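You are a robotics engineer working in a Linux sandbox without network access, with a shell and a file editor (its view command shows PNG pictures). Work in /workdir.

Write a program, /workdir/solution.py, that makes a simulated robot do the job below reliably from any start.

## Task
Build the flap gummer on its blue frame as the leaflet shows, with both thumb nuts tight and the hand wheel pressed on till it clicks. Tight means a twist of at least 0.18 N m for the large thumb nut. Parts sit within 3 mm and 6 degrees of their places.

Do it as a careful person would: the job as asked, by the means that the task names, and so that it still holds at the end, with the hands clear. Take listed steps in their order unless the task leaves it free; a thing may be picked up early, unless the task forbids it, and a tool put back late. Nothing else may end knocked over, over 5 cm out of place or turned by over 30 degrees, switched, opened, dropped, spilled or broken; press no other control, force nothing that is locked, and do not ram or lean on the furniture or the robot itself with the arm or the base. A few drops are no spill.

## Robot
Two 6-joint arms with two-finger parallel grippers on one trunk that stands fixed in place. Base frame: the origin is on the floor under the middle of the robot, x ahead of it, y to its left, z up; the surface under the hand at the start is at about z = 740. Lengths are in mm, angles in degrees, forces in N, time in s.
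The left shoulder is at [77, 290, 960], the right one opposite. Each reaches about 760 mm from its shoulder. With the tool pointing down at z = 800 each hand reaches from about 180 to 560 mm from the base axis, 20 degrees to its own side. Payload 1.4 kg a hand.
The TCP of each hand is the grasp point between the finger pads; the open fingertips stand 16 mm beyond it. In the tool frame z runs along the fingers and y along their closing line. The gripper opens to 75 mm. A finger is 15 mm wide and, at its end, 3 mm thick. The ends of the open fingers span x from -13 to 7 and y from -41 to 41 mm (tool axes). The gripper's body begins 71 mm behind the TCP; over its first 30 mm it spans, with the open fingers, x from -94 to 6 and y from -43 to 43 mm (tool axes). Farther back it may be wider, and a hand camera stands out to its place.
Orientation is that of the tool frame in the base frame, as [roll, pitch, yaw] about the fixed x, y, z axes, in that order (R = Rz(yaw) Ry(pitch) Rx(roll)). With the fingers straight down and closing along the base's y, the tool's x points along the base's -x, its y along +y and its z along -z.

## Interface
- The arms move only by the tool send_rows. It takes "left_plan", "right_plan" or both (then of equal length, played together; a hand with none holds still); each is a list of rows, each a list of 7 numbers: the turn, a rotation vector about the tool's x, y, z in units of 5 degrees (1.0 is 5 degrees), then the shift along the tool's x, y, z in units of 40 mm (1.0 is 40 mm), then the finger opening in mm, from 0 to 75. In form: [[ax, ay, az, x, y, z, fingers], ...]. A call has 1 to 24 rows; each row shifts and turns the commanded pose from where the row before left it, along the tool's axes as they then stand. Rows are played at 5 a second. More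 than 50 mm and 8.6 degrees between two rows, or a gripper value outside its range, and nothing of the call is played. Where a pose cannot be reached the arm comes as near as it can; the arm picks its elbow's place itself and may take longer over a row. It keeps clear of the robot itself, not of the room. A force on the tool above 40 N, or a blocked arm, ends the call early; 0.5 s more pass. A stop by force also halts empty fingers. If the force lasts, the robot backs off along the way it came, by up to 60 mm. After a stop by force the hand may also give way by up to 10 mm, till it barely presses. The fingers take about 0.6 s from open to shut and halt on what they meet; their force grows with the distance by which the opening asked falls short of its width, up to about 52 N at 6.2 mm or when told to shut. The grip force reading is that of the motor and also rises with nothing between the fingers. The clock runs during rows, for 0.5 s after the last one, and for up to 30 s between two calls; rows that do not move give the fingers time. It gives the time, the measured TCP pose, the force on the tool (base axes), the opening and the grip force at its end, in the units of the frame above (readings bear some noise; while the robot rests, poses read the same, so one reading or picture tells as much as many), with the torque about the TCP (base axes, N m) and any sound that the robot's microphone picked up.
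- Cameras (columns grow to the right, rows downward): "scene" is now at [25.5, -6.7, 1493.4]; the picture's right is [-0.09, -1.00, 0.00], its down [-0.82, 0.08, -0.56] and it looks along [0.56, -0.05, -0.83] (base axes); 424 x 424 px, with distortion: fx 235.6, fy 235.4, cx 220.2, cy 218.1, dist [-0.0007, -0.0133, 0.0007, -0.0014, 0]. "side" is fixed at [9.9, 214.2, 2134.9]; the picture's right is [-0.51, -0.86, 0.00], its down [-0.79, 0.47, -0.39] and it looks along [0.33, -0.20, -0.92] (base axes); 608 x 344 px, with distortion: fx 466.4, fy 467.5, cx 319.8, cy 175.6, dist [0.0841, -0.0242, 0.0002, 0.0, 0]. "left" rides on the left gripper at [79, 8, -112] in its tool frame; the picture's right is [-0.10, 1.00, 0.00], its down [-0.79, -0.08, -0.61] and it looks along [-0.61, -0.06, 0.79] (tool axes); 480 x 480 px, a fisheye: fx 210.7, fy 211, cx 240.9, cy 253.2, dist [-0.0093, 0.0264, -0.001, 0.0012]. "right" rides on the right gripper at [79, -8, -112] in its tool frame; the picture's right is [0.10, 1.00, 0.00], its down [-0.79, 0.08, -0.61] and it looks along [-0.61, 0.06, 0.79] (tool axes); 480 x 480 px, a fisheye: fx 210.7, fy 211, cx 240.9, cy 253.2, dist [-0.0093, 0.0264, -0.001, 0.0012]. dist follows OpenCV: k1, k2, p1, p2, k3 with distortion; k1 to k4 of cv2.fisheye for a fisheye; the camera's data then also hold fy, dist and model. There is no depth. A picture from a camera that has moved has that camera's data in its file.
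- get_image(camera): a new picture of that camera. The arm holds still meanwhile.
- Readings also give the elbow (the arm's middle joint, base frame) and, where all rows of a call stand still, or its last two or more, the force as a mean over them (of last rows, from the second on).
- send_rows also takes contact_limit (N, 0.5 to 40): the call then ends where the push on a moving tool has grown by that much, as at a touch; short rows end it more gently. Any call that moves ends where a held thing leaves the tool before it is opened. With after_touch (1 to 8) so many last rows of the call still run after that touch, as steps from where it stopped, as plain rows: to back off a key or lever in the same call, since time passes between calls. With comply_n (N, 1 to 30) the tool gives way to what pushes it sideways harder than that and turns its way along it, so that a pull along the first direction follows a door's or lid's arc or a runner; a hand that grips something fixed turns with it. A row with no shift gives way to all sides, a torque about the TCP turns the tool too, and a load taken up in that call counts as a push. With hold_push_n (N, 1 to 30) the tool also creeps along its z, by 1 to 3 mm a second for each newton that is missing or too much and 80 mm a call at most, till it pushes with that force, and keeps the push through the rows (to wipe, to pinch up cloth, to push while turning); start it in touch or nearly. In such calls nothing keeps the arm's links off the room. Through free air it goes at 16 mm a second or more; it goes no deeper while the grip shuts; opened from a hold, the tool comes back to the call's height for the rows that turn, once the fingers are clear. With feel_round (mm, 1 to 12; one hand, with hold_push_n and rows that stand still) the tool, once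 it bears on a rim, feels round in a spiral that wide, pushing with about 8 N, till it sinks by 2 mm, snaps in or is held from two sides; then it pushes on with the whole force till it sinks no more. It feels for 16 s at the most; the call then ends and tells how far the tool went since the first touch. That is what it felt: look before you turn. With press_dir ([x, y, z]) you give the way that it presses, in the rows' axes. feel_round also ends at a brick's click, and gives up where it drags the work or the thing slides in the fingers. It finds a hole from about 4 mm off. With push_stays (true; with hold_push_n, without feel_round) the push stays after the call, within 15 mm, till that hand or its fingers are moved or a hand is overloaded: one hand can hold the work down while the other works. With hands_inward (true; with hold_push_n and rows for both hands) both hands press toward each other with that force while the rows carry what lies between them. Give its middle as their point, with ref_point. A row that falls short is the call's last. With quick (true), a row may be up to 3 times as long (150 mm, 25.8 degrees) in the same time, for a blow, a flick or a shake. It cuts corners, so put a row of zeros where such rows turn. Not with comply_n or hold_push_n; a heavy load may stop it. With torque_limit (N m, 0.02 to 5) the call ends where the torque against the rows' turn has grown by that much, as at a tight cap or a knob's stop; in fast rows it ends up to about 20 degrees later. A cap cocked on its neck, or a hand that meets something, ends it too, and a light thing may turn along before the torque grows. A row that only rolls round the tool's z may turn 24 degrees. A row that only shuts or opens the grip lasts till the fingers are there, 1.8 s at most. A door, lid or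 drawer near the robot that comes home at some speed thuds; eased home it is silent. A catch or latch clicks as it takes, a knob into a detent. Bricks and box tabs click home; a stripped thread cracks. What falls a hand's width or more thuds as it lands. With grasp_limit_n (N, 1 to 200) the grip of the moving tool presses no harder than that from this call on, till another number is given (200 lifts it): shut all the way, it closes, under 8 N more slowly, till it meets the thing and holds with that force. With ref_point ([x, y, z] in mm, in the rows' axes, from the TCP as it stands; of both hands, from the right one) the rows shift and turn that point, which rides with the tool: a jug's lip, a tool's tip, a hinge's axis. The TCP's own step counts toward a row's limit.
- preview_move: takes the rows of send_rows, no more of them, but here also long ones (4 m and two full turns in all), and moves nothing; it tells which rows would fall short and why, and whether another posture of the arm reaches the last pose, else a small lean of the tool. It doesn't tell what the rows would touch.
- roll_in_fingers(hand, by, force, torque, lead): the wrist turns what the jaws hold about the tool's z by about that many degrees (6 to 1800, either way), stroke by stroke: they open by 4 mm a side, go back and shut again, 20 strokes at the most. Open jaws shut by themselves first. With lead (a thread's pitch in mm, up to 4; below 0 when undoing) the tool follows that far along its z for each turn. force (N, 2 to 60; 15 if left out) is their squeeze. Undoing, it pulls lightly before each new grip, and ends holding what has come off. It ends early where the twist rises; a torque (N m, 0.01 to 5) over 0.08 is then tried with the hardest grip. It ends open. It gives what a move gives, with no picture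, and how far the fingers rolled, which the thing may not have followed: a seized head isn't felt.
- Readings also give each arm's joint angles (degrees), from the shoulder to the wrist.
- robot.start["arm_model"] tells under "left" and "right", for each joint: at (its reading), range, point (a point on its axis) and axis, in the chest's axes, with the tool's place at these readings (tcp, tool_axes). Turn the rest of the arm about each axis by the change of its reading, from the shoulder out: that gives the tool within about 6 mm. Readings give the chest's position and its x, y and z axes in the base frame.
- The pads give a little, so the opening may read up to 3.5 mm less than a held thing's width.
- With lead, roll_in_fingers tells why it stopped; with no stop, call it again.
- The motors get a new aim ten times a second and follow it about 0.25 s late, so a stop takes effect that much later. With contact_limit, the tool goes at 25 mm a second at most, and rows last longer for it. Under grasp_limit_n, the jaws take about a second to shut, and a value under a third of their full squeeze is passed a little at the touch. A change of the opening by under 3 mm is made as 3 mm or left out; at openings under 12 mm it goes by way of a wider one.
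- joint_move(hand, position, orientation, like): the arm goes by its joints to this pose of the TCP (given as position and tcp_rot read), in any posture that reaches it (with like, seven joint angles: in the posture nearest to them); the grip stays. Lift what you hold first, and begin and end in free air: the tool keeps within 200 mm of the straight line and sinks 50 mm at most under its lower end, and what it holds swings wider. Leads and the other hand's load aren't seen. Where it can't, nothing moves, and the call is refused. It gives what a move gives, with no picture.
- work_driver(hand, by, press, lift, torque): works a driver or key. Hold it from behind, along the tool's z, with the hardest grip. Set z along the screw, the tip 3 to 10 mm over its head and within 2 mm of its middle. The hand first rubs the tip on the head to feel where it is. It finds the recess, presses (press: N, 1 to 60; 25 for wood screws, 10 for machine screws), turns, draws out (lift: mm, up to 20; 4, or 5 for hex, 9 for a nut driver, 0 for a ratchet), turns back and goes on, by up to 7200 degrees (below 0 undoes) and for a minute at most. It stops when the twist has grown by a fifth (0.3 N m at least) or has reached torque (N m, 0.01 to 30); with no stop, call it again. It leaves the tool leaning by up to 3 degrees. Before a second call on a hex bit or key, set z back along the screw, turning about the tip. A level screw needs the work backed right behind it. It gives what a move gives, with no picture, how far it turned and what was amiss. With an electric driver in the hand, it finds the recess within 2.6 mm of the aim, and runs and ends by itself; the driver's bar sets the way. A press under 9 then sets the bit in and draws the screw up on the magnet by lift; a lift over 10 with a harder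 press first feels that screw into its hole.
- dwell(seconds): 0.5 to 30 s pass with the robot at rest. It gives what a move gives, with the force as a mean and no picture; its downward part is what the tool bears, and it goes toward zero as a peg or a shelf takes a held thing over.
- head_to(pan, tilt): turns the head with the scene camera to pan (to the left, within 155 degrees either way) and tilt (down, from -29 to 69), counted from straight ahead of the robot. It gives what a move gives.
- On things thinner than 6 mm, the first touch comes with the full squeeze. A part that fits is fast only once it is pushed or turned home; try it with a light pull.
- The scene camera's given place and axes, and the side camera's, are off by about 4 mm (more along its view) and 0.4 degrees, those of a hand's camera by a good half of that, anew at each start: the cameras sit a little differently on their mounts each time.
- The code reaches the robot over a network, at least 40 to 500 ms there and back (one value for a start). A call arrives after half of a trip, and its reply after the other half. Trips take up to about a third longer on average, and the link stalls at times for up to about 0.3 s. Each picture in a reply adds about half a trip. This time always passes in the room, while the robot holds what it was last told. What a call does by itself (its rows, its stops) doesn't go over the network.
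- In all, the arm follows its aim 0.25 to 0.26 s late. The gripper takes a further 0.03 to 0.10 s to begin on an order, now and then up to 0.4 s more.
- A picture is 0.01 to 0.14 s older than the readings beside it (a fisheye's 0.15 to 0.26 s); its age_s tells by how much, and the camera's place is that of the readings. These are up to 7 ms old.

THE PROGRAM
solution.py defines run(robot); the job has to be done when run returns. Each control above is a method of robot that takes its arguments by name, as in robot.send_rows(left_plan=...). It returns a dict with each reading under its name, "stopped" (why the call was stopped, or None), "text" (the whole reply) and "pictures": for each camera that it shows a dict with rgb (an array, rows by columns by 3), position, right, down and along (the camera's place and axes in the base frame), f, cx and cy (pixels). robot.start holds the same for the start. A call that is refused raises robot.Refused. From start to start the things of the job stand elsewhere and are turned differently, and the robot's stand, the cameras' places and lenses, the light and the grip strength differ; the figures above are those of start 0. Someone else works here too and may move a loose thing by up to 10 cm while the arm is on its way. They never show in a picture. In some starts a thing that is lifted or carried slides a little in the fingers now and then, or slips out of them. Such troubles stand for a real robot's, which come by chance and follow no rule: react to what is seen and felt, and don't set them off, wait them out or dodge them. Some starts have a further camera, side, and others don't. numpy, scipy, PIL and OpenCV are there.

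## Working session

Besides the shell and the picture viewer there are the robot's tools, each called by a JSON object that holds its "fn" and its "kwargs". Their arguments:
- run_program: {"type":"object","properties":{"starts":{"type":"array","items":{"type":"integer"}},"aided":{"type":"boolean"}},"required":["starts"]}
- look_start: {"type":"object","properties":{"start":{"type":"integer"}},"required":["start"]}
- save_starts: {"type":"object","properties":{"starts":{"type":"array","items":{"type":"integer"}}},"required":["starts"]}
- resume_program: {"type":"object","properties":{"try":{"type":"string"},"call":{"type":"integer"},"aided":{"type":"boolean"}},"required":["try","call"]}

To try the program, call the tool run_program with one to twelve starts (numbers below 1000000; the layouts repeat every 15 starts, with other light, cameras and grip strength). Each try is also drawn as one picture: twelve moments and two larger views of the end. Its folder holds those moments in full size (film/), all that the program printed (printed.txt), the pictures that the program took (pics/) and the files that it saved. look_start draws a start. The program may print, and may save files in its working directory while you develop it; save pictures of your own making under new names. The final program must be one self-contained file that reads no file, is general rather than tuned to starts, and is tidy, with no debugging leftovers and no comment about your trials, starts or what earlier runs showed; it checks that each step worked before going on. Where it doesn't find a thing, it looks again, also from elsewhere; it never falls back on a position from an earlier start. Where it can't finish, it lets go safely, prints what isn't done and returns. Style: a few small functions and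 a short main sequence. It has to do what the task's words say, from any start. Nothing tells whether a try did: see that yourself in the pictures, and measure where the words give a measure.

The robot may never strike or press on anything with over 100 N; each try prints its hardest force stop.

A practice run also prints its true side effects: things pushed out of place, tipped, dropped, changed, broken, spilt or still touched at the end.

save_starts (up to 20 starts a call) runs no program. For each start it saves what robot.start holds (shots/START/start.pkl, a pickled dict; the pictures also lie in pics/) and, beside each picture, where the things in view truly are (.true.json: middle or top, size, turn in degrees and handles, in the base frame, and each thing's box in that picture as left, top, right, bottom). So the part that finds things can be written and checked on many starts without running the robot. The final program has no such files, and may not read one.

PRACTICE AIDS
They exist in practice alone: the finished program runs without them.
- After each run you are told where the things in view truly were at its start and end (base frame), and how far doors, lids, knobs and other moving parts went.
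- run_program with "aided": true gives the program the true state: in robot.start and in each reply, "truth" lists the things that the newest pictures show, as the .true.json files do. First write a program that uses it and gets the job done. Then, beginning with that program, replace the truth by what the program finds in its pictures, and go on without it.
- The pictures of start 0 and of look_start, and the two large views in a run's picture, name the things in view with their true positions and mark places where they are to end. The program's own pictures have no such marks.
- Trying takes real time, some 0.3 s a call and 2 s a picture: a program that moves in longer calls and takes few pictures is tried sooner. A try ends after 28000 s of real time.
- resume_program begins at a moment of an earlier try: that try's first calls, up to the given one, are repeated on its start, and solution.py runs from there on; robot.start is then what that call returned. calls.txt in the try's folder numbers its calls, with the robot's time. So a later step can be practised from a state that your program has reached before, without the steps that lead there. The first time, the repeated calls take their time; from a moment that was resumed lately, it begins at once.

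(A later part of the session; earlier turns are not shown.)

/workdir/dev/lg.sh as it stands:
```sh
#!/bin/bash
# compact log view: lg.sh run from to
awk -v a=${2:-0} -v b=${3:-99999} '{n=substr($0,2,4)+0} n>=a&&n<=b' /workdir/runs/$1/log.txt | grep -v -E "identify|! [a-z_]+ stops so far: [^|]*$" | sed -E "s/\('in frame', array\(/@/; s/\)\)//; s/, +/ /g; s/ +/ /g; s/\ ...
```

```bash
cd /workdir; cat dev/xrun.py dev/x9.py dev/cl.sh dev/ov.sh dev/nl.sh; ls runs | tail -15; ls data/ck | wc -l; nproc; free -g
```

```text
# ======== development wrapper: logging, checkpoints, resume
import pickle,os,time,glob,sys,traceback
np.set_printoptions(precision=1,suppress=True,linewidth=200)
START=int(os.getcwd().split('start')[-1].split('_')[0])
class Proxy:
    def __init__(s,robot): s.r,s.start,s.Refused,s.n,s.t=robot,robot.start,robot.Refused,0,robot.start['time']
    def __getattr__(s,name):
        def call(**k):
            if s.t>HARD: raise SystemError('time limit')
            try: r=getattr(s.r,name)(**k)
            except s.Refused as e: log('   REFUSED',name,e);s.n+=1;raise
            s.n+=1;s.t=r.get('time',s.t)
            extra=[l for l in r['text'].split('\n') if not l.startswith(('time','left_','right_','chest','head','right joints','left joints','left camera','right camera','stops so far')) and name!='get_image']
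            if extra: log('   !',name,' | '.join(extra)[:400])
            if r.get('truth') and name=='get_image': s.truth=r['truth']
            dump(('call',s.n,name,{a:b for a,b in k.items()},{a:b for a,b in r.items() if a not in('pictures','truth','text')}))
            return r
        return call
LOG=open('log.txt','w');DUMP=open('dump.pkl','wb');PX=None;GO_ON=False;HARD=3300
def log(*a): _print(f'[{PX.n:4d} {PX.t:6.1f}]',*a,file=LOG,flush=True)
_print=print
def print(*a): log('PRINT',*a)
def dump(x): pickle.dump(x,DUMP);DUMP.flush()
def logged(name,show=lambda r,*a,**k:''):
    f=globals()[name]
    def g(*a,**k):
        t0=time.process_time()
        try: r=f(*a,**k)
        except Trouble as e: log(name,'TROUBLE',e);raise
        t0=time.process_time()-t0
        log(name,show(r,*a,**k),f'cpu{t0:.0f}' if t0>5 else '');return r
    globals()[name]=g
NM={'gummer frame':'frame','bearing block':'block','brass gumming roller':'brass roller','red pressure roller':'red roller','paste trough':'trough','wiper bar':'wiper','feed table':'table','guide fence':'fence','cap plate':'cap','rubber buffer':'buffer','large thumb nut':'nut','hand wheel':'wheel'}
def true_rel(kind,where):
    T=getattr(PX,'truth',None)
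    if not isinstance(T,list): return ''
    F=[t for t in T if NM.get(t['name'])=='frame'];c=[t for t in T if NM.get(t['name'])==kind and norm(t['centre']-where[:3,3])<50]
    if not F or not c: return ''
    t=min(c,key=lambda t:norm(t['centre']-where[:3,3]));p=carry(inv(on_bench(*F[0]['centre'][:2],F[0]['yaw'])@shift(0,-.85)),t['centre'])[0]
    return f"TRUE {p[:2]} foot {t['foot_top_z'][0]-740:.0f} tilt {t['tilt']}"
_track=track
def track(work,view,thing,spread,reach=0,guess=None):
    before=thing.pose;f=_track(work,view,thing,spread,reach,guess);h=view.hand
    rel=inv(work.frame.pose)@f.pose
    log('   fit',thing.kind,'%.2f'%f.share,'moved',difference(before,f.pose),('in frame',np.r_[rotvec(alike(thing.kind,rel,np.eye(4))),rel[:3,3]]) if thing.on else 'z %.1f'%(f.pose[2,3]-740),true_rel(thing.kind,f.pose) if thing.on else '')
    dump(('fit',PX.n,h.name,view.joints,h.gap,h.offsets,h.mount,thing.kind,before,f.pose,f.share,np.array(spread),[(t.kind,t.pose) for t in work.besides(thing)]));return f
_look=Hand.look
def look(h):
    v=_look(h);dump(('look',PX.n,h.name,v.joints,h.gap,h.offsets,h.mount));return v
Hand.look=look
_settle=Hand.settle
def settle(h,goal,place,spread,dip=False,tries=6):
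    n=PX.n;_settle(h,goal,place,spread,dip,tries);here=carry(h.pose@inv(goal),place)[0];e=np.r_[rotvec(goal@inv(h.pose)),place-here]
    if dip: J=h.slopes(h.joints,here)[1];e=e-J*e[5]/J[5]
    log('   settle',PX.n-n,'calls, left',e)
Hand.settle=settle
_dip=Hand.dip
def dip(h,place,depth):
    z=h.pose[2,3];_dip(h,place,depth);log('   dip %.1f went %.1f'%(depth,z-h.pose[2,3]),'F',h.reply[h.name+'_force'])
Hand.dip=dip
_grip=Hand.grip
def grip(h,o,s=FIRM): _grip(h,o,s);log('   grip %.0f/%.0f'%(o,s),'->',h.gap,h.reply[h.name+'_grip_force'],'z %.1f'%(h.pose[2,3]-740),'F',h.reply[h.name+'_force'])
Hand.grip=grip
_glide=Hand.glide
def glide(h,path,*a):
    _glide(h,path,*a)
    if h.lead.any(): log('   push lead',h.lead,'short',path[-1]-h.joints,'off',difference(h.tool_at(path[-1]),h.pose),'gap',h.gap,'F',h.reply[h.name+'_force'],h.reply[h.name+'_wrist_torque']) if not(h.held and h.held.kind=='wheel') else log('   rub',W.in_frame(h.held),'F',h.reply[h.name+'_force']@W.frame.pose[:3,:3])
Hand.glide=glide
def yawof(p): return np.r_[p[:2,3],np.degrees(np.arctan2(p[1,0],p[0,0]))].round()
def showleg(l): return f"{l.hand.name[0]} w{l.grasp.width} t{np.degrees(np.arccos(-l.grasp.tool[2,2])):.0f} c{l.grasp.cost:.0f} {l.source[:2,3].round()}>{l.target[:2,3].round()} q{l.hand.joints_for(l.target@l.grasp.tool).round()}"
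logged('plan',lambda r,w,p,*a:f'{p.kind} {r[0]:.1f} '+' || '.join(map(showleg,r[1])))
logged('lower',lambda r,h,g,*a:f'off {difference(g,h.pose)}')
logged('choose_tow',lambda r,w:f'{yawof(r.path[0])} > {yawof(r.path[-1])} n {len(r.strokes)} cost {r.cost:.0f} way {[p.kind for p in in_the_way(w,r.path)]}')
_pull=pull
def pull(w,pin,path):
    h,t=tow_hold(w,pin,path) or (None,None)
    if h: log('PULL',h.name,'pin',pin[:3,3],'by',((path[-1]-path[0])@pin)[:2,3],'z',t[:3,2]*57,'y',t[:3,1]*57,'q',h.joints_for(t))
    _pull(w,pin,path);log('PULLED',yawof(path[0]),'want',yawof(path[-1]),'got',yawof(w.frame.pose),'pin off',((w.frame.pose-path[-1])@pin)[:2,3])
_along=along_sight
def along_sight(part,eye,rise): log('   along sight %.1f'%rise);_along(part,eye,rise)
_twist=twist
def twist(h,tools):
    r=_twist(h,tools);log('   twist %.2f'%r,'arc',5*len(tools)-5,'short',h.joints_for(tools[-1])-h.joints,'T',[round(x,2) for x in h.reply[h.name+'_wrist_torque']],'gap',h.gap,h.reply[h.name+'_grip_force']);return r
logged('identify',lambda r,t,k,p,*a:f'{k} {p[:2].round()} {r[0]:.2f}')
def things_(r,w,*a):
    dump(('world',PX.n,[(t.kind,t.pose,t.on is w.frame) for t in w.things],w.bench.__dict__,[(h.offsets,h.mount) for h in w.hands]))
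    return f'{len(w.things)} missing {[k for k in KINDS if missing(w.things,k)]} offsets {w.hands[0].offsets} {w.hands[1].offsets}'
logged('survey',things_);logged('search',things_)
for n_ in('set_down','mount','enter','drag','take_pin','recover','press_on','screw_on','draw_nearer','feel_height'): logged(n_)
for n_ in('see_mounted','pick','sink','thread','tighten','push_home'): logged(n_,lambda r,*a:r)
def checkpoint(work,tag):
    r=[h.robot for h in work.hands]
    state=dict(hands=[{k:v for k,v in h.__dict__.items() if k not in('held','reply','robot')} for h in work.hands],tag=tag,n=PX.n,bench=work.bench and work.bench.__dict__,
               things=[(t.kind,t.local,None if t.on is None else 'frame' if t.on is work.frame else t.on.name) for t in work.things],
               more={k:v for k,v in work.__dict__.items() if k not in('hands','things','frame','bench')})
    import gzip;pickle.dump(state,gzip.open(f'/workdir/data/ck/{START}_{PX.t:.1f}.pkl','wb',1));log('CHECKPOINT',tag)
def restore(robot):
    import gzip;st=pickle.load(gzip.open(max((f for f in glob.glob(f'/workdir/data/ck/{START}_*.pkl') if -.1<PX.t-float(f.split('_')[-1][:-4])<.9),key=os.path.getmtime),'rb'))
    w=Work.__new__(Work);w.hands=[];w.things=[];w.mishaps=[];w.lost=[];w.doubted=[];w.tours=1;w.__dict__.update(st['more']);PX.n=st['n'];w.bench=Bench.__new__(Bench);w.bench.__dict__=st['bench']
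    for d in st['hands']:
        h=Hand.__new__(Hand);h.__dict__.update(d);h.robot=robot;h.held=None;h.reply=robot.start;w.hands.append(h)
    for k,local,on in st['things']:
        t=Thing(k,local);w.things.append(t);w.frame=w.things[0]
        if on: t.on=w.frame if on=='frame' else w.hands[on=='right']
        if on and on!='frame': t.on.held=t
    return w,st['tag']
def begin(robot):
    global PX
    PX=Proxy(robot)
    if PX.t>0: return restore(PX)
    return Work(PX),None
def stages(robot,steps,limit=1e9):
    """steps: list of 'survey','frame' or indices of STEPS"""
    global W
    work,tag=begin(robot);W=work;todo=steps[steps.index(tag):] if tag is not None else steps
    try:
        for step in todo:
            if PX.t>limit: break
            if step!='survey': checkpoint(work,step)
            if step=='survey': take_stock(work,'brass roller')
            elif step=='frame': bring_frame(work)
            elif callable(globals().get(step)): globals()[step](work)
            else:
                try: deliver(work,*STEPS[step])
                except (Trouble,Unfinished) as e:
                    if not GO_ON: raise
                    log('GAVE UP',step,e);_print('GAVE UP',step,e)
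        else: checkpoint(work,'end');log('ALL DONE')
    except Exception as e: log('END',traceback.format_exc()[-600:] if not isinstance(e,(Trouble,Unfinished)) else e);_print('END',repr(e)[:200])
    return work
def run(robot):
    global GO_ON,TRIES,HARD
    GO_ON,TRIES,HARD=True,8,3800
    work=stages(robot,['survey','frame',*range(18)])
    HARD=1e9
    for hand in sorted(work.hands,key=lambda hand:hand.pose[2,3]): withdraw(work,hand)
#!/bin/bash
# compact log without routine frame fits: cl.sh run from to
N=9999 W=${W:-140} dev/lg.sh $1 $2 $3 | grep -v -E "fit frame 0.[4-9]|lower off|settle|recover|push lead" | awk '{k=$1" "$2" "$3; if(k==p && $2=="fit"){if($4>b){b=$4;l=$0};next}; if(l)print l; l="";p=k; if($2=="fit"){b=$4;l=$0}else print}END{if(l)print l}' | sed -E 's/the commanded pose is.*//; s/\(the readings are.*//; s/ \(?(right|left) hand\)?//' | grep -v -E "^[0-9]+ [a-z_]+ TROUBLE" | head -${N:-100}
#!/bin/bash
# overview of a run's log: ov.sh run [pattern]
N=9999 W=${W:-150} dev/lg.sh $1 | grep -E "${2:-CHECK|PRINT|GAVE|END|PULLED|choose_tow|survey|search|REFUSED|heard|seated False|DONE}" | head -${N:-60}
#!/bin/bash
# nut log: nl.sh run from to
N=9999 W=${W:-130} dev/lg.sh $1 $2 $3 | grep -E "plan|PRINT|twist|see_mounted|dip |enter|tighten|TROUBLE|GAVE|along|CHECK" | sed -E 's/twist ([-0-9.]+) arc ([0-9]+) short.*/T\1\/\2/; s/see_mounted \[[^ ]+ [^ ]+ [^ ]+ [^ ]+ [^ ]+ ([^ ]+)\]/h\1/; s/dip ([-0-9.]+) went ([-0-9.]+).*/d\1>\2/; s/along sight /as/; s/^[0-9]+ (T[-0-9]|h[-0-9]|as|tighten)/\1/; s/tighten False/F/; s/tighten True/TIGHT/' | awk '/plan|PRINT|CHECK|GAVE/{printf "\n%s\n",$0;next}{printf "%s ",$0}' | grep -v "^$" | sed -E 's/ +/ /g'
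023_start55
023_start56
023_start57
023_start58
023_start64
024_start29
024_start35
024_start45
024_start46
024_start47
024_start52
024_start53
024_start55
024_start57
024_start69
460
2
               total        used        free      shared  buff/cache   available
Mem:               3           0           2           0           0           3
Swap:              0           0           0
```

```bash
cd /workdir; cat src/h_survey.py; sed -n 1,292p src/e_finding.py
```

```text
# ---------------------------------------------------------------- looking over the bench

# Where the left hand looks from, and mirrored the right: swing and reach from the shoulder, tilt and turn of the tool.
TOUR = [(110, 340, 15, 0), (90, 300, 5, -20), (75, 440, 30, 0), (50, 330, 10, 30), (40, 470, 35, -10), (15, 330, 10, 0),
        (10, 480, 35, 45), (-10, 330, 5, 50), (-20, 480, 40, -10), (-25, 400, 20, -60), (-45, 470, 40, 20), (-55, 330, 10, -30)]


def glance(work, hand, swing, reach, tilt, spin):
    """A view from high over the bench."""
    around = about("z", swing)
    travel(work, hand, pose(around @ about("z", spin) @ about("y", -tilt) @ DOWN, hand.shoulder + around @ [reach, 0, -35]))
    return hand.look()


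def look_at(work, place):
    """Views of a place from two sides, by the nearer hand."""
    hand = min(work.hands, key=lambda hand: norm(hand.shoulder - place))
    x, y, _ = place - hand.shoulder
    swing, reach = np.degrees(np.arctan2(y, x)), np.clip(np.hypot(x, y) - 40, 260, 570)
    return [glance(work, hand, swing + s * 2500 / reach, reach, (reach - 260) / 7, -s * 25) for s in BOTH]


def find_frame(work, views):
    """Finds the frame, and with its help the errors of the arms."""
    for hand in work.hands:
        align_camera(hand, [view for view in views if view.hand is hand][:8])
    fits = frame_fits(views, work.mounted)
    work.frame.put(levelled("frame", fits[0].pose))
    calibrate(work.hands, [(work.frame, fits)])
    return [(work.frame, fits)]


def look_closer(work, tops, found):
    """Goes through the weak sightings and the unexplained spots for what is still missing."""
    bench, ways = work.bench, {kind: stances(kind)[:None if work.mishaps or work.tours > 1 else 1] for kind in KINDS}
    work.things = things = work.besides(*[part for part in work.loose if part.shape.radius < 45 and bench.around(part.corners) < .7])
    found = found + [identify(tops, kind, place, things, ways[kind]) for kind in KINDS if missing(things, kind)
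                     for place in bench.spots(tops, things) + [place for lost, place in work.lost if lost == kind][-5:]]
    tried, visited = [], [np.zeros(3)]
    for support, kind, fits in sorted(found, key=lambda item: -item[0]):
        new = newcomer(things, kind, fits)
        if new and support > .15 and len(visited) < 8 and min(norm(hand.shoulder - new.place) for hand in work.hands) < 840:
            if norm(visited - new.place).min() > 60:
                visited.append(new.place)
                tops += [TopView(view) for view in look_at(work, new.place)]
            share, _, fits = identify(tops, kind, new.place, things, ways[kind])
            tried.append((share * min(1, bench.around(new.corners) + .3) ** 2, kind, fits))
            add_things(work, tried, .42)
    add_things(work, tried, .3)


def survey(work):
    """Looks over the whole bench and finds all that is not yet mounted."""
    views, aside = [], (0, 8, -8)[work.tours % 3]
    work.tours += 1
    for hand in work.hands:
        hand.opening = 75
        views += [glance(work, hand, (swing + aside) * hand.side, reach, tilt, (spin + 2 * aside) * hand.side)
                  for swing, reach, tilt, spin in TOUR]
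    seen, tops = find_frame(work, views), [TopView(view) for view in views]
    work.forget(*work.loose)
    things, work.bench = work.things, Bench(tops, work.frame)
    found = sightings(tops, work.bench, [kind for kind in KINDS if missing(things, kind) and kind != "brass roller"], things)
    calibrate(work.hands, seen + add_things(work, found, .45) + add_furniture(work, tops))
    work.bench.account_for(tops, things)
    look_closer(work, tops, found)
    add_furniture(work, tops)
    work.bench.account_for(tops, work.things)


def take_stock(work, kind):
    """Surveys the bench, each time from other places, till a loose part of this kind is found."""
    for _ in range(3):
        with contextlib.suppress(Trouble):
            survey(work)
            if any(part.kind == kind for part in work.loose):
                return
    raise Unfinished(f"the {kind} is not to be found")


def search(work, kind, place):
    """Looks for a lost part around a place."""
    tops = [TopView(view) for view in look_at(work, place)]
    places = [spot for spot in (place, *work.bench.spots(tops, work.things)) if norm((spot - place)[:2]) < 220]
    found = [identify(tops, kind, spot, work.things, stances(kind)) for spot in places]
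    add_things(work, found + sightings(tops, work.bench, [kind], work.things), .38)

# ---------------------------------------------------------------- finding things

LYING = np.array([1.5, 1.5, 10, 10, 10, 5])
CELL = 2.0


class TopView:
    """A view laid flat on the bench, as if seen from straight above."""

    def __init__(self, view, size=460):
        self.view, self.eye, self.size = view, view.pose[:3, 3], size
        ahead = view.pose[:3, :3] @ [0, -.35, .94]
        middle = self.eye[:2] + 200 * ahead[:2]
        steps = (np.arange(size) - size / 2) * CELL
        self.steps = np.float32(middle[:, None] + steps)
        pixels = view.project(carry(inv(view.pose).astype(np.float32), self.grid))
        rgb, self.seen = view.sample(pixels), view.inside(pixels) & ~view.hidden(pixels)
        around = cv2.medianBlur((rgb.mean(-1) * 100).clip(0, 255).astype(np.uint8), 81).astype(np.float32) / 100
        self.tint = np.float16(tint(rgb / around.clip(.6, 1.5)[..., None]))
        slope = ((cv2.Sobel(rgb, -1, 1, 0) + 1j * cv2.Sobel(rgb, -1, 0, 1)) ** 2).sum(-1) / (rgb.mean(-1) + .3) ** 2
        slope *= self.seen / (np.abs(slope) + 1)
        self.slope = cv2.GaussianBlur(slope.real, (0, 0), .8) + 1j * cv2.GaussianBlur(slope.imag, (0, 0), .8)
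        self.seen &= norm(self.grid - self.eye) < 560
        self.plain = self.seen & (np.abs(self.slope) < .08) & (np.abs(tint(rgb)) < [.2, .08, .55]).all(-1)
        self.busy = self.seen & (cv2.blur(np.abs(self.slope), (25, 25)) > .03)

    @property
    def grid(self):
        return np.dstack(np.broadcast_arrays(self.steps[0], self.steps[1][:, None], np.float32(BENCH)))

    def at(self, chart, places):
        return cv2.remap(np.uint8(chart), np.float32(places - self.steps[:, 0]) / CELL, None, cv2.INTER_NEAREST)

    def shows(self, place, radius):
        """Whether most of the bench around a place is in this view."""
        return self.at(self.seen, place[:2] + radius * np.array([[(0, 0), (.7, 0), (-.7, 0), (0, .7), (0, -.7)]])).sum() > 3

    def candidates(self, kind, most, bench=None):
        """Likely poses of a kind of thing, with scores for its colour and outline."""
        _, rest, level, colour, symmetry = KINDS[kind][:5]
        shape, wanted = SHAPES[kind], np.array(COLOURS[colour], np.float32)
        scale = (self.eye[2] - BENCH) / (self.eye[2] - BENCH - rest - level)
        off = ((self.tint - wanted) / np.float32([.15 + .3 * abs(wanted[0]), .2, .6]))[..., np.isfinite(wanted)]
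        alike = self.seen * np.exp(-(off ** 2).sum(-1) / 2)
        level_points = np.abs(shape.points[:, 2] - level) < (16 if kind == "block" else .5)
        rim = np.flatnonzero(level_points & (np.abs(shape.tangents[:, 2]) < .1))
        rim = rim[np.linspace(0, len(rim) - 1, 40).astype(int)]
        body = np.vstack([solid.corners for solid in shape.solids if solid.colour == list(COLOURS).index(colour)])
        area = body.min(0) + np.ptp(body, axis=0) * np.mgrid[.2:.8:4j, .2:.8:3j, 0:1].reshape(3, -1).T
        possible = self.busy & (cv2.dilate(alike, np.ones((int(shape.radius / 6) + 1,) * 2)) > .5)
        spots = np.flatnonzero(possible & (bench.at(bench.top, self.grid) if bench else True))[::1 + int(shape.radius / 35)].astype(np.int32)
        yaws = np.arange(0, symmetry or 1, 30 if kind in ("frame", "block") else 400 / shape.radius)
        scores = np.zeros((len(yaws), len(spots)), np.float32)
        for score, rotation in zip(scores, about("z", yaws)):
            on_rim, on_area = (np.int32(np.round(points @ rotation.T * scale / CELL) @ [1, self.size, 0])[:, None] + spots
                               for points in (shape.points[rim], area))
            due = -np.conj(shape.tangents[rim] @ rotation.T @ [1, 1j, 0]).astype(np.complex64) ** 2
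            outline = (due @ self.slope.take(on_rim, mode="clip")).real / len(rim)
            score += (outline + (colour != "steel") * .3) * alike.take(on_area, mode="clip").mean(0)
        places = self.eye + (self.grid.reshape(-1, 3)[spots] - self.eye) / scale - level * UP
        best, found = scores.max(0), []
        while len(found) < most and (best > .17).any():
            i = best.argmax()
            found.append((pose(about("z", yaws[scores[:, i].argmax()]), places[i]), best[i]))
            best = best * (norm(places - places[i]) > max(25, shape.radius / 2))
        return found


def in_axes(where, spread):
    """A spread of turns and shifts along the base's axes, in the axes of a pose."""
    return np.sqrt(np.square(spread, dtype=float).reshape(2, 3) @ where[:3, :3] ** 2).ravel()


def examine(view, kind, guess, reach=8, others=(), spread=LYING, yaws=None):
    """The best fit of a thing near a guess whose turn is uncertain."""
    shape = SHAPES[kind]
    middle = shift(*carry(guess, shape.middle)[0])
    yaws = yaws or range(0, KINDS[kind].period or 1, 15 if kind in ("frame", "block") else 180)
    try:
        slid = sorted((slide(view, shape, middle @ pose(about("z", yaw)) @ inv(middle) @ guess, reach, others) for yaw in yaws),
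                      key=lambda item: -item[1])
        blurs = (4, 3, 1.5, .8) if shape.radius > 60 else (2, 1.2, .8)
        return max((refine(view, shape, where, in_axes(where, spread), others, blurs) for where, _ in slid[:2]),
                   key=lambda fit: fit.share)
    except Trouble:
        return Fit(view, guess, 0, None)


def agreeing(kind, fits, within):
    """The mean share of those fits that agree with each other, and the good ones among them."""
    if not fits:
        return 0, []
    off = np.array([[difference(a.pose, alike(kind, b.pose, a.pose)) for b in fits] for a in fits])
    agree, shares = (norm(off[..., 3:]) < within) & (norm(off[..., :3]) < 15), np.array([fit.share for fit in fits])
    shares = shares * agree[(agree @ shares ** 4).argmax()]
    return shares.sum() / (len(fits) + .5), [fits[i] for i in np.argsort(-shares) if shares[i] > .7 * shares.max()]


def frame_fits(views, others=()):
    """Fits of the frame in all the views that show it, even if the cameras' places are still rough."""
    tops, rough = [TopView(view) for view in views], np.array([5, 5, 10, 25, 25, 20])
    fits = [examine(top.view, "frame", guess, 40, others, rough) for top in tops for guess, _ in top.candidates("frame", 2)]
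    best = max(fits, key=lambda fit: fit.share, default=None)
    if best is None or best.share < .3:
        raise Trouble("the frame is not to be seen")
    guess = levelled("frame", best.pose)
    fits += [examine(top.view, "frame", guess, 50, others, rough, (-7, 0, 7)) for top in tops if top.shows(guess[:3, 3], 60)]
    return agreeing("frame", list({fit.view: fit for fit in sorted(fits, key=lambda fit: fit.share)}.values()), 60)[1]


def nearest_views(tops, place, radius):
    return [top.view for top in sorted(tops, key=lambda top: norm(top.eye - place)) if top.shows(place, radius)]


def confirm(tops, kind, guess, others=(), most=4, yaws=None):
    """Fits a thing in the nearest views that show its place."""
    radius = SHAPES[kind].radius
    views = nearest_views(tops, guess[:3, 3], radius)[:most]
    return agreeing(kind, [examine(view, kind, guess, 9 + radius / 6, others, yaws=yaws) for view in views], 20)


def identify(tops, kind, place, others, ways):
    """Tries a thing in these stances, and turned all ways, at a place where something shows. Gives a sighting."""
    radius = SHAPES[kind].radius
    turns = [range(0, 360 if way[2, 2] < .9 else KINDS[kind].period or 1, int(np.clip(600 / radius, 7, 20))) for way in ways]
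    fits = [examine(view, kind, on_bench(*place[:2], 0) @ way, 14 + radius / 5, others, yaws=yaws)
            for view in nearest_views(tops, place, radius)[:2] for way, yaws in zip(ways, turns)]
    tried = [confirm(tops, kind, levelled(kind, fit.pose), others, 3, [0])
             for fit in sorted(fits, key=lambda fit: -fit.share)[:3] if fit.share > .2]
    share, fits = max(tried, key=lambda item: item[0], default=(0, []))
    return share, kind, fits


def sightings(tops, bench, kinds, others=()):
    """Things of these kinds in the top views, each as its support, its kind and its fits."""
    found = []
    for kind in kinds:
        count, groups = KINDS[kind].count, []
        rest = sorted((item for top in tops for item in top.candidates(kind, count + 1, bench)), key=lambda item: -item[1])
        while rest:
            same = norm(np.array([(guess - rest[0][0])[:2, 3] for guess, _ in rest])) < 15 + SHAPES[kind].radius * .4
            group, rest = (list(itertools.compress(rest, which)) for which in (same, ~same))
            groups.append((sum(score for _, score in group[:3]), group[0][0]))
        groups = [(score, guess) for score, guess in groups if "roller" in kind or bench.around(Thing(kind, guess).corners, far=40) > .3]
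        for score, guess in sorted(groups, key=lambda item: -item[0])[:count + 3]:
            share, fits = confirm(tops, kind, guess, others)
            found.append((share * score ** .5, kind, fits))
    return found


class Bench:
    """A map of the bench: what lies behind its front edge, and where its top shows bare."""
    STEP, SIZE = 4, 500

    def __init__(self, tops, frame):
        self.places = np.float32((np.mgrid[:self.SIZE, :self.SIZE][::-1].transpose(1, 2, 0) - self.SIZE / 2) * self.STEP)
        seen, plain = self.votes(tops)
        hull = ConvexHull(self.places[self.joined(plain > .55 * seen, frame)])
        lengths = norm(np.diff(hull.points[hull.simplices], axis=1))[:, 0]
        front = hull.equations[(lengths * hull.equations[:, 2].clip(-1, 1)).argmax()]
        self.top = self.places @ front[:2] + front[2] < 0
        self.bare, self.strange = self.top & (plain > .3 * seen), self.top

    def joined(self, chart, frame):
        """The part of a chart that hangs together with the frame's place."""
        labels = cv2.connectedComponents(cv2.erode(np.uint8(chart), np.ones((3, 3))) | self.covered([frame.corners], 50))[1]
        return labels == self.at(labels, frame.place)

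    def votes(self, tops, things=()):
        """For each cell, in how many views it shows beside these things, and in how many it looks plain."""
        seen = plain = 0
        for top in tops:
            rays = [thing.corners - top.eye for thing in things]
            free = 1 - self.covered([top.eye + ray * (BENCH - top.eye[2]) / np.minimum(ray[:, 2:], -40) for ray in rays], 8)
            seen, plain = seen + free * top.at(top.seen, self.places), plain + free * top.at(top.plain, self.places)
        return seen, plain

    def spots(self, tops, things):
        """The places of small things in these views which the known things do not explain."""
        seen, plain = self.votes(tops, things)
        strange = cv2.morphologyEx(np.uint8(self.top & (plain < .45 * seen)), cv2.MORPH_OPEN, np.ones((4, 4)))
        _, _, sizes, middles = cv2.connectedComponentsWithStats(strange)
        places = [np.r_[(middle - self.SIZE / 2) * self.STEP, BENCH] for size, middle in zip(sizes, middles) if size[4] < 1200]
        return [place for place in places if self.around(place[None], 44, 68) > .3]

    def cells(self, places):
        return np.int32(places[..., :2] / self.STEP + self.SIZE / 2 + .5).clip(0, self.SIZE - 1)

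    def at(self, chart, places):
        return chart[tuple(np.moveaxis(self.cells(places), -1, 0)[::-1])]

    def covered(self, corners, margin=0):
        """The cells under each of these sets of points."""
        chart = np.zeros((self.SIZE, self.SIZE), np.uint8)
        for points in corners:
            cv2.fillConvexPoly(chart, cv2.convexHull(self.cells(points)), 1)
        return cv2.dilate(chart, cv2.getStructuringElement(cv2.MORPH_ELLIPSE, (margin // self.STEP * 2 + 1,) * 2))

    def around(self, corners, near=16, far=28):
        """How much of the top is bare around these points."""
        return self.bare[self.covered([corners], far) > self.covered([corners], near)].mean()

    def account_for(self, tops, things):
        """What the known things cover or hide counts as bare."""
        seen, plain = self.votes(tops, things)
        bare = (plain > .3 * seen) | self.covered([thing.corners for thing in things], 16) | (seen == 0) & (norm(self.places) < 750)
        self.bare = self.top & self.joined(cv2.morphologyEx(bare, cv2.MORPH_CLOSE, np.ones((4, 4))), things[0])
        self.strange = cv2.dilate(cv2.erode(np.uint8(self.top > self.bare), np.ones((8, 8))), np.ones((20, 20)))

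    def room(self, corners, edge=True):
        """For each cell, how far it is from strange things, from these sets of points and from the bench's edge."""
        free = self.bare if edge else self.bare | cv2.dilate(np.uint8(~self.top), np.ones((7, 7)))
        return cv2.distanceTransform(np.uint8(free > self.covered(corners)), cv2.DIST_L2, 5) * self.STEP


def align_camera(hand, views):
    """Corrects the camera's place on the gripper by how the fingers show in its pictures."""
    fingers = Shape(*finger(-1, hand.gap, colour="black")[:2], *finger(1, hand.gap, colour="black")[:2])
    fits = [refine(view, fingers, hand.tool_at(view.joints), [.2, .2, .2, 3, 3, 3], None, (4, 3, 2, 1, .8)) for view in views]
    best = sorted(fits, key=lambda fit: -fit.share)[:5]
    hand.mount = shift(*-np.median([(hand.mount @ fit.in_camera)[:3, 3] for fit in best], 0)) @ hand.mount


def calibrate(hands, seen):
    """Finds the joints' zero errors, and the things' poses, with which all the fits of each thing agree."""
    things = [thing for thing, _ in seen]
    index, fits = zip(*[(i, fit) for i, (_, fits) in enumerate(seen) for fit in fits])
    views = list({id(fit.view): fit.view for fit in fits}.values())
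    start, in_camera = np.array([thing.pose for thing in things]), np.array([fit.in_camera for fit in fits])
    for where, i, fit in zip(in_camera, index, fits):
        where[:] = inv(fit.view.pose) @ alike(things[i].kind, fit.pose, start[i])
    floor = np.diag(np.square([.4, .4, .4, 1.5, 1.5, 1.5]))
    weights = np.array([np.linalg.cholesky(inv(inv(fit.certainty / 4 + 1e-4 * np.eye(6)) + floor)).T for fit in fits])
    weights[[KINDS[things[i].kind].period == 0 for i in index], :, 2] = 0

    def errors(values):
        for hand, offsets in zip(hands, values[:12].reshape(2, 6)):
            hand.offsets = offsets
        moves = values[12:].reshape(-1, 3)
        poses = pose(about("z", moves[:, 2]) @ start[:, :3, :3], start[:, :3, 3] + moves * [1, 1, 0])
        for thing, where in zip(things, poses):
            thing.put(where)
        cameras = {id(view): view.pose for view in views}
        off = difference(np.array([cameras[id(fit.view)] for fit in fits]) @ in_camera, poses[list(index)])
        return np.r_[np.einsum("ijk,ik->ij", weights, off).ravel(), values[:12] / np.tile([.7, 1, 1, 2, 2, 2], 2), values[12:] / 50]

    values = np.r_[hands[0].offsets, hands[1].offsets, np.zeros(3 * len(things))]
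    errors(least_squares(errors, values, loss="soft_l1", x_scale="jac", max_nfev=15).x)


def overlap(a, b):
    """Whether the middle of one thing lies within the outline of the other, or nearly."""
    return any((np.abs(carry(inv(p.pose) @ q.pose, q.shape.middle)[0] - p.shape.middle)
                < p.shape.high - p.shape.middle + 12).all() for p, q in ((a, b), (b, a)))


def newcomer(things, kind, fits):
    """The thing that these fits show, if one of its kind is missing and its place is not taken."""
    if fits and missing(things, kind):
        new = Thing(kind, levelled(kind, fits[0].pose))
        return None if any(overlap(new, thing) for thing in things if thing.kind in KINDS) else new


def add_things(work, found, least):
    """Adds the likeliest of the sightings; gives the new things with their fits."""
    added, found = [], [(support * work.trust(Thing(kind, fits[0].pose)), kind, fits) for support, kind, fits in found if fits]
    for support, kind, fits in sorted(found, key=lambda item: -item[0]):
        if support > least and (new := newcomer(work.things, kind, fits)):
            work.things.append(new)
            added.append((new, fits))
    return added


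def missing(things, kind):
    return sum(thing.kind == kind for thing in things) < KINDS[kind].count


def add_furniture(work, tops):
    """Adds the rest under the feed table, and the rack, on which the brass roller lies beside the red one."""
    things, added = work.things, []
    kinds = {thing.kind: thing.pose for thing in things if not thing.on}
    if "table" in kinds and "rest" not in kinds:
        things.append(Thing("rest", kinds["table"] @ shift(z=-KINDS["table"].rest)))
    if "red roller" in kinds and missing(things, "brass roller"):
        racks = [Thing("rack", kinds["red roller"] @ shift(0, s * 40, -KINDS["red roller"].rest)) for s in BOTH]
        tried = [confirm(tops, "brass roller", kinds["red roller"] @ shift(0, s * 80), [*things, rack])
                 for s, rack in zip(BOTH, racks)]
        (share, fits), rack = max(zip(tried, racks), key=lambda item: item[0][0])
        added = add_things(work, [(share, "brass roller", fits)], .15)
        things += [rack] if added and "rack" not in kinds else []
    return added
```

```bash
cd /workdir; N=130 W=150 dev/cl.sh 024_start69 924 1500
```

```text
924 fit buffer 0.66 moved [0 0 0 -0.2 -0.2 -3.4] @[0 0 0 90.2 35.2 119.8] TRUE [89.4 36.4] foot 119 tilt 0
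924 see_mounted [0 0 0 0.7 -0.3 0.8] 
924 mount 
924 CHECKPOINT 12
924 plan nut 10.0 l w25 t0 c0 [551 199]>[431 507] q[35 35 -9 -27 0 97] 
924 plan nut 19.4 l w25 t30 c0 [558 -11]>[428 172] q[-27 40 14 -58 31 84] || l w25 t0 c0 [428 172]>[431 507] q[35 35 -9 -27 0 97] 
927 fit nut 0.67 moved [0 -0.3 0 1.3 2.4 -1.6] z -1.6 
929 fit nut 0.01 moved [0 0 0 -0.1 -0.2 -0.6] z -2.2 
931 fit nut 0.01 moved [0 0 0 0.1 -0.1 -0.2] z -1.8 
931 PRINT Trying again since the nut is not where it was.
932 grip 61/200 -> 61.0 0.0 z 85.7 F [-3.3 0.3 -1.1]
933 grip 75/200 -> 75.0 0.0 z 86.3 F [-1.0 -0.3 -0.5]
940 search 21 missing [] offsets [-0.2 -0.3 0.1 1.2 -0.6 2.3] [-1.6 -0.5 0.6 3.1 1.8 0] 
940 plan nut 19.4 l w25 t30 c0 [558 -11]>[92 688] q[78 41 14 -57 31 85] || l w25 t0 c0 [92 688]>[431 507] q[35 35 -9 -27 0 97] 
940 plan nut 9.4 l w25 t0 c0 [459 180]>[431 507] q[35 35 -9 -27 0 97] 
944 fit nut 0.71 moved [0.4 -0.5 0 -1.5 -0.1 0.2] z 0.2 
946 fit nut 0.60 moved [0.6 0 0 -0.2 -0.5 2] z 2.2 
949 dip 15.1 went 7.3 F [-1.8 0.5 4.4]
949 along sight -2.0
950 grip 0/200 -> 23.9 53.9 z 18.7 F [1.8 0.0 -0.6]
951 pick True 
954 fit nut 0.76 moved [0 0.5 0 0 -0.1 0] @[0.5 -0.4 -0.4 -87.4 34.4 169.8] 
956 fit nut 0.65 moved [0 0.3 0 0 0 -0] @[0.5 0 -0.1 -90.8 36.8 148.2] 
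959 dip 22.2 went 13.2 F [-4.0 -1.9 0.2]
959 enter 
961 twist -0.01 arc 220 short [0.2 -0.2 -0.1 0.2 -1.1 0] T [-0.02 0.13 -0.01] gap 23.9 54.0
962 grip 0/200 -> 23.9 54.2 z 152.9 F [-1.0 -0.5 -0.7]
963 grip 45/200 -> 44.9 0.1 z 153.1 F [1.5 0.4 0.8]
971 fit nut 0.65 moved [0.1 -0.1 0 -1 -0.3 4.2] @[-0.1 0 0 -89.5 36.4 134.2] 
971 see_mounted [0.1 -0.1 0 1.2 -0.7 7.5] 
972 grip 0/20 -> 25.4 15.9 z 145.2 F [1.3 0.5 0.1]
974 twist 0.00 arc 235 short [0 0.1 -0.4 0.4 -0.7 0.3] T [-0.05 -0.03 0.0] gap 25.4 16.0
975 grip 45/200 -> 45.4 0.1 z 143.7 F [-0.4 0.4 0.2]
979 fit nut 0.67 moved [0 -0.1 0 -1.5 -0.2 0.9] @[-0.1 0.1 0 -89 36.6 135.4] 
979 see_mounted [0 -0.1 0 1.3 -1.1 8.3] 
982 grip 0/20 -> 24.8 16.2 z 142.6 F [0.7 0.8 0.2]
984 twist 0.00 arc 235 short [0 -0.3 -0.2 0.1 -0.8 0.1] T [0.05 -0.03 0.0] gap 24.5 15.9
985 grip 45/200 -> 45.5 0.0 z 141.1 F [-0.5 0.6 -0.9]
989 fit nut 0.66 moved [0 0 0 -1.3 -0.3 -1.9] @[0 0 0 -89.3 36.5 133.4] 
989 see_mounted [0 0 0 1.2 -0.8 6.4] 
992 grip 0/20 -> 25.4 15.9 z 143.1 F [1.1 0.9 1.2]
994 twist -0.02 arc 235 short [0.1 0 -0.9 0.8 -0.6 0] T [0.05 -0.07 -0.02] gap 25.4 16.2
995 grip 45/200 -> 45.4 0.0 z 141.9 F [0.3 -0.2 -0.6]
999 fit nut 0.65 moved [0.1 -0.1 0 -1.2 -0.4 -0.7] @[-0.1 0 0 -89.5 36.6 132.7] 
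999 see_mounted [0.1 -0.1 0 1.2 -0.6 5.7] 
1002 grip 0/20 -> 24.5 15.7 z 144.2 F [-0.7 -0.1 -0.2]
1004 twist -0.01 arc 235 short [0 -0.1 -0.2 0.2 -0.6 0.4] T [-0.04 -0.03 -0.01] gap 24.5 16.4
1005 grip 45/200 -> 45.5 0.1 z 143.3 F [-0.1 -0.5 0.4]
1009 fit nut 0.66 moved [0 -0.1 0 -1.4 0.2 -0.3] @[-0.1 0.1 0 -88.9 36.2 132.4] 
1009 see_mounted [0 -0.1 0 0.9 -1.2 5.3] 
1012 grip 0/20 -> 25.5 16.5 z 143.7 F [1.0 1.5 0.0]
1014 twist 0.00 arc 235 short [0.2 -0.2 -0.3 0.3 -0.9 -0.2] T [0.03 -0.1 0.0] gap 25.5 16.0
1015 grip 45/200 -> 45.5 0.1 z 142.5 F [-1.2 -0.6 -0.9]
1019 fit nut 0.63 moved [0 -0.1 0 -1.4 0.1 -0.1] @[-0.1 0.1 0 -88.9 36.3 132.3] 
1019 see_mounted [0 -0.1 0 0.9 -1.1 5.3] 
1021 grip 0/20 -> 24.6 16.2 z 143.2 F [-1.2 -0.1 -0.5]
1023 twist -0.01 arc 235 short [0.1 -0.1 -0.3 0.3 -0.7 -0.1] T [0.09 -0.06 -0.01] gap 24.5 16.3
1024 grip 45/200 -> 45.5 0.1 z 141.9 F [0.3 -1.1 0.2]
1028 fit nut 0.66 moved [0 -0.1 0 -2.3 -0.3 -0.1] @[-0.1 0 0 -88.6 37.3 132.2] 
1028 see_mounted [0 -0.1 0 1.9 -1.4 5.2] 
1031 grip 0/20 -> 25.4 16.0 z 144.1 F [0.4 1.0 0.5]
1033 twist 0.04 arc 235 short [0.1 -0.3 0 -0.1 -0.7 0.2] T [-0.06 0.06 0.04] gap 25.4 16.0
1034 grip 45/200 -> 45.4 0.0 z 142.2 F [-0.6 -0.4 -0.6]
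1038 fit nut 0.64 moved [-0.1 -0.1 0 -1.3 0.1 -1.1] @[0 0.1 0 -89 36.3 131.1] 
1038 see_mounted [-0.1 -0.1 0 0.9 -1.1 4] 
1040 grip 0/20 -> 24.5 16.3 z 143.7 F [-0.7 -0.8 0.0]
1042 twist 0.00 arc 235 short [0.1 0.1 -0.6 0.4 -0.8 0.4] T [0.05 -0.03 0.0] gap 24.5 16.4
1043 grip 45/200 -> 45.5 0.1 z 142.4 F [1.5 -0.2 0.1]
1047 fit nut 0.65 moved [-0.1 -0.1 0 -1.3 0.1 -0.7] @[0 0.1 0 -89 36.2 130.4] 
1047 see_mounted [-0.1 -0.1 0 0.9 -1 3.4] 
1050 grip 0/20 -> 25.4 16.3 z 143.0 F [-1.3 -0.8 -0.9]
1052 twist -0.02 arc 235 short [0.2 -0.5 -0.2 0 -0.2 -0.4] T [-0.01 -0.1 -0.02] gap 25.2 20.5
1053 grip 45/200 -> 45.2 0.1 z 139.3 F [-0.6 -0.7 -0.4]
1057 fit nut 0.66 moved [-0.1 -0.1 0 -1.9 0.1 2.9] @[0 0.1 0 -88.6 36.7 129.9] 
1057 see_mounted [-0.1 -0.1 0 1.5 -1.6 3.2] 
1059 grip 0/20 -> 24.8 16.1 z 143.2 F [-1.7 -0.7 -0.5]
1061 twist 0.13 arc 235 short [0.2 -0.4 -0.7 0.9 -0.3 -1.2] T [-0.02 -0.1 0.13] gap 24.8 17.1
1062 grip 45/200 -> 44.7 0.1 z 138.5 F [-1.6 -0.5 -0.4]
1066 fit nut 0.63 moved [0 -0.1 0 -1.2 -0.3 -0.5] @[-0.1 0.1 0 -89.4 36.5 129.7] 
1066 see_mounted [0 -0.1 0 1.1 -0.7 2.7] 
1068 grip 0/200 -> 24.9 54.3 z 144.4 F [0.1 0.2 -0.7]
1069 twist 0.28 arc 60 short [-0.4 0 0 0.1 -0.5 -2.7] T [0.04 -0.11 0.28] gap 23.9 54.5
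1070 twist 0.12 arc 60 short [-0.2 -0.3 0.2 0.9 0 -1] T [-0.13 -0.06 0.12] gap 24.6 54.2
1071 twist 0.31 arc 60 short [-0.1 -0.5 0.4 0.5 0.5 -2.7] T [-0.09 0.06 0.31] gap 24.8 53.9
1072 twist 0.04 arc 55 short [0.1 -0.7 0.5 -0.5 0.4 -0.5] T [0.05 -0.06 0.04] gap 24.1 54.2
1072 tighten False 
1073 grip 45/200 -> 45.1 0.2 z 141.0 F [-2.8 -0.7 -0.9]
1077 fit nut 0.62 moved [-0.1 -0.1 0 -1.2 0.1 0.1] @[-0.1 0.1 0 -89.1 36.2 129.8] 
1077 see_mounted [-0.1 -0.1 0 0.8 -0.9 2.8] 
1079 grip 0/200 -> 24.9 53.9 z 143.9 F [0.0 -0.2 0.2]
1080 twist 0.32 arc 60 short [-0.3 0.1 -0.2 0.2 -0.5 -1.9] T [0.07 -0.18 0.32] gap 23.9 54.3
1081 twist 0.20 arc 60 short [-0.1 -0.5 0.4 0.6 -0.1 -1.3] T [-0.16 -0.14 0.2] gap 24.8 54.1
1082 twist 0.43 arc 60 short [-0.1 -0.2 -0.2 1.1 0.4 -3.4] T [0.02 -0.13 0.43] gap 24.6 53.8
1082 tighten True 
1083 grip 0/200 -> 24.6 54.2 z 141.5 F [1.6 0.4 0.0]
1084 grip 45/200 -> 44.5 0.1 z 141.6 F [2.1 0.5 0.2]
1085 screw_on 
1085 CHECKPOINT 13
1085 plan nut 19.8 l w25 t30 c0 [558 -11]>[429 326] q[23 22 22 -47 -29 94] 
1089 fit nut 0.88 moved [-0.3 0.5 0 3.5 4.8 1.4] z 1.4 
1091 fit nut 0.90 moved [0.6 0 0 0.3 -1.1 1.8] z 3.3 
1094 dip 15.8 went 5.1 F [-4.2 4.4 3.1]
1094 along sight 0.9
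1095 grip 0/200 -> 25.0 53.7 z 23.1 F [2.9 -3.8 0.5]
1096 pick True 
1101 fit nut 0.83 moved [-0.2 -0.2 0 0.9 -0.1 -0] @[1 0.8 0 88 37.7 175.7] 
1101 fit frame 0.37 moved [0.9 0.3 -0.1 1.3 2.5 -0.9] z 0.8 
1104 fit nut 0.79 moved [-0.1 -0.5 0 0.2 -0.1 -0] @[-0.5 0.4 0.2 89.1 35.7 145.6] 
1108 fit nut 0.78 moved [0.1 0 0 -0.1 -0.2 0] @[-1.1 -0.5 -1.7 89.3 36.7 142.7] 
1113 dip 14.7 went 4.5 F [-4.6 -0.7 3.1]
1113 enter 
1114 twist 0.01 arc 45 short [0 0 0.4 -1.1 -0.7 0.5] T [-0.01 -0.31 0.01] gap 24.6 54.7
1114 PRINT Trying again since the nut does not go on its stud.
1116 ! send_rows stopped in row 24: the force on the tool passed its limit at 40 N 
1118 grip 0/200 -> 23.9 54.1 z 155.1 F [1.2 -1.4 3.9]
1119 grip 44/200 -> 43.9 0.0 z 147.9 F [5.8 -0.8 -0.1]
1126 search 20 missing ['nut'] offsets [-0.2 -0.3 0.1 1.2 -0.6 2.3] [-1.6 -0.5 0.6 3.1 1.8 0] 
1243 survey 20 missing ['nut'] offsets [0 -0.7 0.3 1.3 -0.6 2.2] [0 0 0 0 0 0] cpu26
1330 survey 21 missing [] offsets [0 0.2 -0.8 1.7 -0.6 2.2] [-1.9 -0.3 0.6 2.6 2 0.7] cpu40
1330 plan nut 9.0 l w25 t0 c0 [-36 728]>[431 327] q[11 24 9 -33 1 91] 
1334 fit nut 0.11 moved [0 -0.1 0 16 -17.9 0] z 0.0 
1334 PRINT Trying again since the nut is not where it was.
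1335 grip 75/200 -> 74.9 0.0 z 98.8 F [1.3 0.1 -0.8]
1336 grip 75/200 -> 74.9 0.1 z 98.9 F [0.9 1.1 0.1]
1343 search 20 missing ['nut'] offsets [0 0.2 -0.8 1.7 -0.6 2.2] [-1.9 -0.3 0.6 2.6 2 0.7] 
1439 survey 20 missing ['nut'] offsets [0 -0.2 -0.3 1.5 -0.4 2.3] [-1.3 0 0.2 2.5 1.6 0.7] cpu25
```

```bash
cd /workdir; N=60 W=150 dev/cl.sh 024_start55 700 935; cat dev/show.py
```

```text
702 dip 14.9 went 7.0 F [-2.2 -1.7 2.1]
702 along sight -2.0
703 grip 0/200 -> 31.6 57.9 z 20.0 F [0.3 -0.6 0.5]
703 PRINT Trying again since the fingers did not get the nut.
704 grip 0/200 -> 31.6 58.1 z 20.0 F [-0.6 -0.2 0.3]
705 grip 52/200 -> 51.7 0.0 z 20.0 F [0.7 0.6 -0.1]
712 search 21 missing [] offsets [1.5 -0.1 -0.1 2.3 1.1 -2.3] [1 -0.5 -0.3 -1.6 1.1 -0.3] 
712 plan nut 12.9 r w25 t10 c0 [398 -241]>[382 35] q[46 48 -31 -22 5 34] 
712 plan nut inf 
718 fit nut 0.72 moved [0.3 0.7 0 0.5 0.4 0.8] z 0.8 
720 fit nut 0.71 moved [0.5 0.5 0 1.3 0.2 -0.1] z 0.7 
723 dip 16.2 went 8.0 F [-2.1 0.2 4.9]
723 along sight -1.9
724 grip 0/200 -> 24.6 58.5 z 18.1 F [2.2 0.4 0.3]
725 pick True 
729 fit nut 0.62 moved [0 -0.2 0 0.7 -0.2 0] @[-0.2 -0.2 -0.3 -90.7 35 169.5] 
731 fit nut 0.68 moved [0 0.9 0 -0.1 0 0] @[0.1 1.3 0.1 -89.7 34.8 140.6] 
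734 dip 14.7 went 5.5 F [-1.8 -1.0 1.2]
734 enter 
736 twist 0.03 arc 150 short [0 -0.1 0 0 -0.1 -0.1] T [0.02 0.07 0.03] gap 24.6 58.1
737 grip 0/200 -> 24.6 58.0 z 155.9 F [0.1 1.2 -0.4]
738 grip 46/200 -> 45.6 0.1 z 155.9 F [1.6 1.1 -0.2]
746 fit nut 0.73 moved [0 0.1 0 -0.6 -1 -0] @[0 0.1 0 -90.6 34.4 133.5] 
746 see_mounted [0 0.1 0 1 -0.8 6.5] 
748 grip 0/20 -> 24.6 17.2 z 148.1 F [1.3 -0.3 0.4]
750 twist 0.03 arc 230 short [0.1 -0.3 0.4 -0.3 -0.1 -0.3] T [0.01 -0.07 0.03] gap 24.5 16.8
751 grip 45/200 -> 45.5 0.1 z 146.4 F [-0.3 -0.1 -0.6]
755 fit nut 0.72 moved [-0.1 0.1 0 0.2 -0.6 -0.2] @[-0.1 0.1 0 -89.8 34.8 133.3] 
755 see_mounted [-0.1 0.1 0 0.7 0.1 6.3] 
759 grip 0/20 -> 25.3 16.5 z 146.2 F [-0.2 0.3 -0.1]
761 twist 0.00 arc 230 short [0.2 -0.5 0.5 -0.3 -0.2 -0.1] T [0.03 -0.07 0.0] gap 25.3 17.1
762 grip 45/200 -> 45.4 0.1 z 145.1 F [-1.9 -0.2 -0.3]
766 fit nut 0.72 moved [0 0 0 -0.4 -0.5 5.3] @[0 0 0 -90.4 34.9 132.3] 
766 see_mounted [0 0 0 0.8 -0.5 5.6] 
769 grip 0/20 -> 25.3 16.8 z 145.5 F [2.3 1.8 0.3]
771 twist 0.04 arc 230 short [0.2 -0.6 0.5 -0.4 -0.1 -0.1] T [0.04 -0.09 0.04] gap 25.2 16.5
772 grip 45/200 -> 45.2 0.1 z 144.3 F [-0.8 -0.7 -0.7]
776 fit nut 0.73 moved [0.1 0 0 -0.3 -1.1 -0.4] @[0.1 0 0 -90.3 34.3 132.1] 
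776 see_mounted [0.1 0 0 1.1 -0.5 5.1] 
779 grip 0/20 -> 24.6 16.8 z 145.7 F [0.6 0.5 1.0]
781 twist -0.01 arc 230 short [0 -0.5 0.5 -0.4 -0.2 0] T [0.07 -0.03 -0.01] gap 24.5 16.7
782 grip 45/200 -> 45.5 0.0 z 145.1 F [-1.3 -2.1 -0.6]
786 fit nut 0.76 moved [0 0 0 -0.8 -1.5 -1.1] @[0 0 0 -90.8 33.9 131] 
786 see_mounted [0 0 0 1.4 -1 4] 
790 grip 0/20 -> 25.3 16.0 z 144.8 F [-0.7 -0.5 0.2]
792 twist 0.03 arc 230 short [-0.1 -0.2 -0.6 0.3 0.1 0.1] T [-0.04 0.03 0.03] gap 25.3 17.1
793 grip 45/200 -> 45.4 0.0 z 143.5 F [-1.0 -1.9 -0.2]
797 fit nut 0.74 moved [0 0 0 -1.1 -1.8 -0.6] @[0 0 0 -91.1 33.6 130.4] 
797 see_mounted [0 0 0 1.6 -1.3 3.4] 
799 grip 0/20 -> 25.1 16.3 z 144.8 F [0.9 1.2 0.3]
801 twist 0.02 arc 230 short [0 -0.4 -0.1 -0.1 0.2 0.1] T [-0.02 -0.06 0.02] gap 24.8 16.1
802 grip 45/200 -> 44.8 0.0 z 145.1 F [-2.7 -2.6 -1.6]
806 fit nut 0.76 moved [-0.1 0 0 -1.2 -1.5 -0.5] @[-0.1 0 0 -91.2 33.9 129.5] 
806 see_mounted [0 0 0 1.5 -1.4 2.7] 
808 grip 0/200 -> 24.6 58.1 z 146.8 F [3.2 0.5 -0.8]
809 twist -0.01 arc 60 short [-0.1 -0.2 0.2 0 0.1 0.1] T [-0.05 0.14 -0.01] gap 24.6 58.5
810 twist -0.01 arc 60 short [0.2 -0.2 0 0.3 -0.4 0.1] T [0.23 0.27 -0.01] gap 24.6 58.2
811 twist -0.02 arc 60 short [0.2 0.1 -0.5 0.6 -0.1 0.2] T [0.37 -0.18 -0.02] gap 24.5 58.4
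812 twist -0.02 arc 50 short [0.1 0.1 -0.5 0.1 0.2 -0.1] T [0.0 0.08 -0.02] gap 24.4 58.0
812 tighten False 
# show.py RUN n... : overlays of the fits at these calls -> /tmp/o.png ; env C=0 no crop, K=kind
from replay import *
import sys,json,os
def looks(run):
    D=calls(run);pics=sorted((f for f in glob.glob(f'/workdir/runs/{run}/pics/*.png') if not os.path.basename(f).startswith('000')),key=lambda f:int(os.path.basename(f).split('_')[0]))
    L=[d for d in D if d[0]=='look'];pics=pics[len(pics)-len(L):] if len(pics)>len(L) else pics
    return D,{l[1]:(l,p) for l,p in zip(L,pics)}
def mkview(l,p,H={}):
    c=json.load(open(p[:-4]+'.json'));c['rgb']=cv2.imread(p)[...,::-1];c.setdefault('f',c.get('fx'));h=fake(l[2],l[6]);h.joints,h.gap,h.offsets=l[3:6];return View(c,h)
if __name__=='__main__':
    D,L=looks(sys.argv[1]);ims=[];size=int(os.environ.get('S',480))
    for n in map(int,sys.argv[2:]):
        n=max(k for k in L if k<=n);v=mkview(*L[n]);F={d[7]:d for d in sorted((d for d in D if d[0]=='fit' and d[1]==n and d[7]==os.environ.get('K',d[7])),key=lambda d:d[10])}
        im=overlay(v,[(SHAPES[k],d[9],[Thing(*t) for t in d[12]]) for k,d in F.items()],size/480,os.environ.get('C','1')=='1',size).copy();cv2.putText(im,str(n),(5,20),0,.7,(255,255,0),2);ims.append(im)
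    save('/tmp/o.png',grid(ims,int(os.environ.get('G',3))))
```

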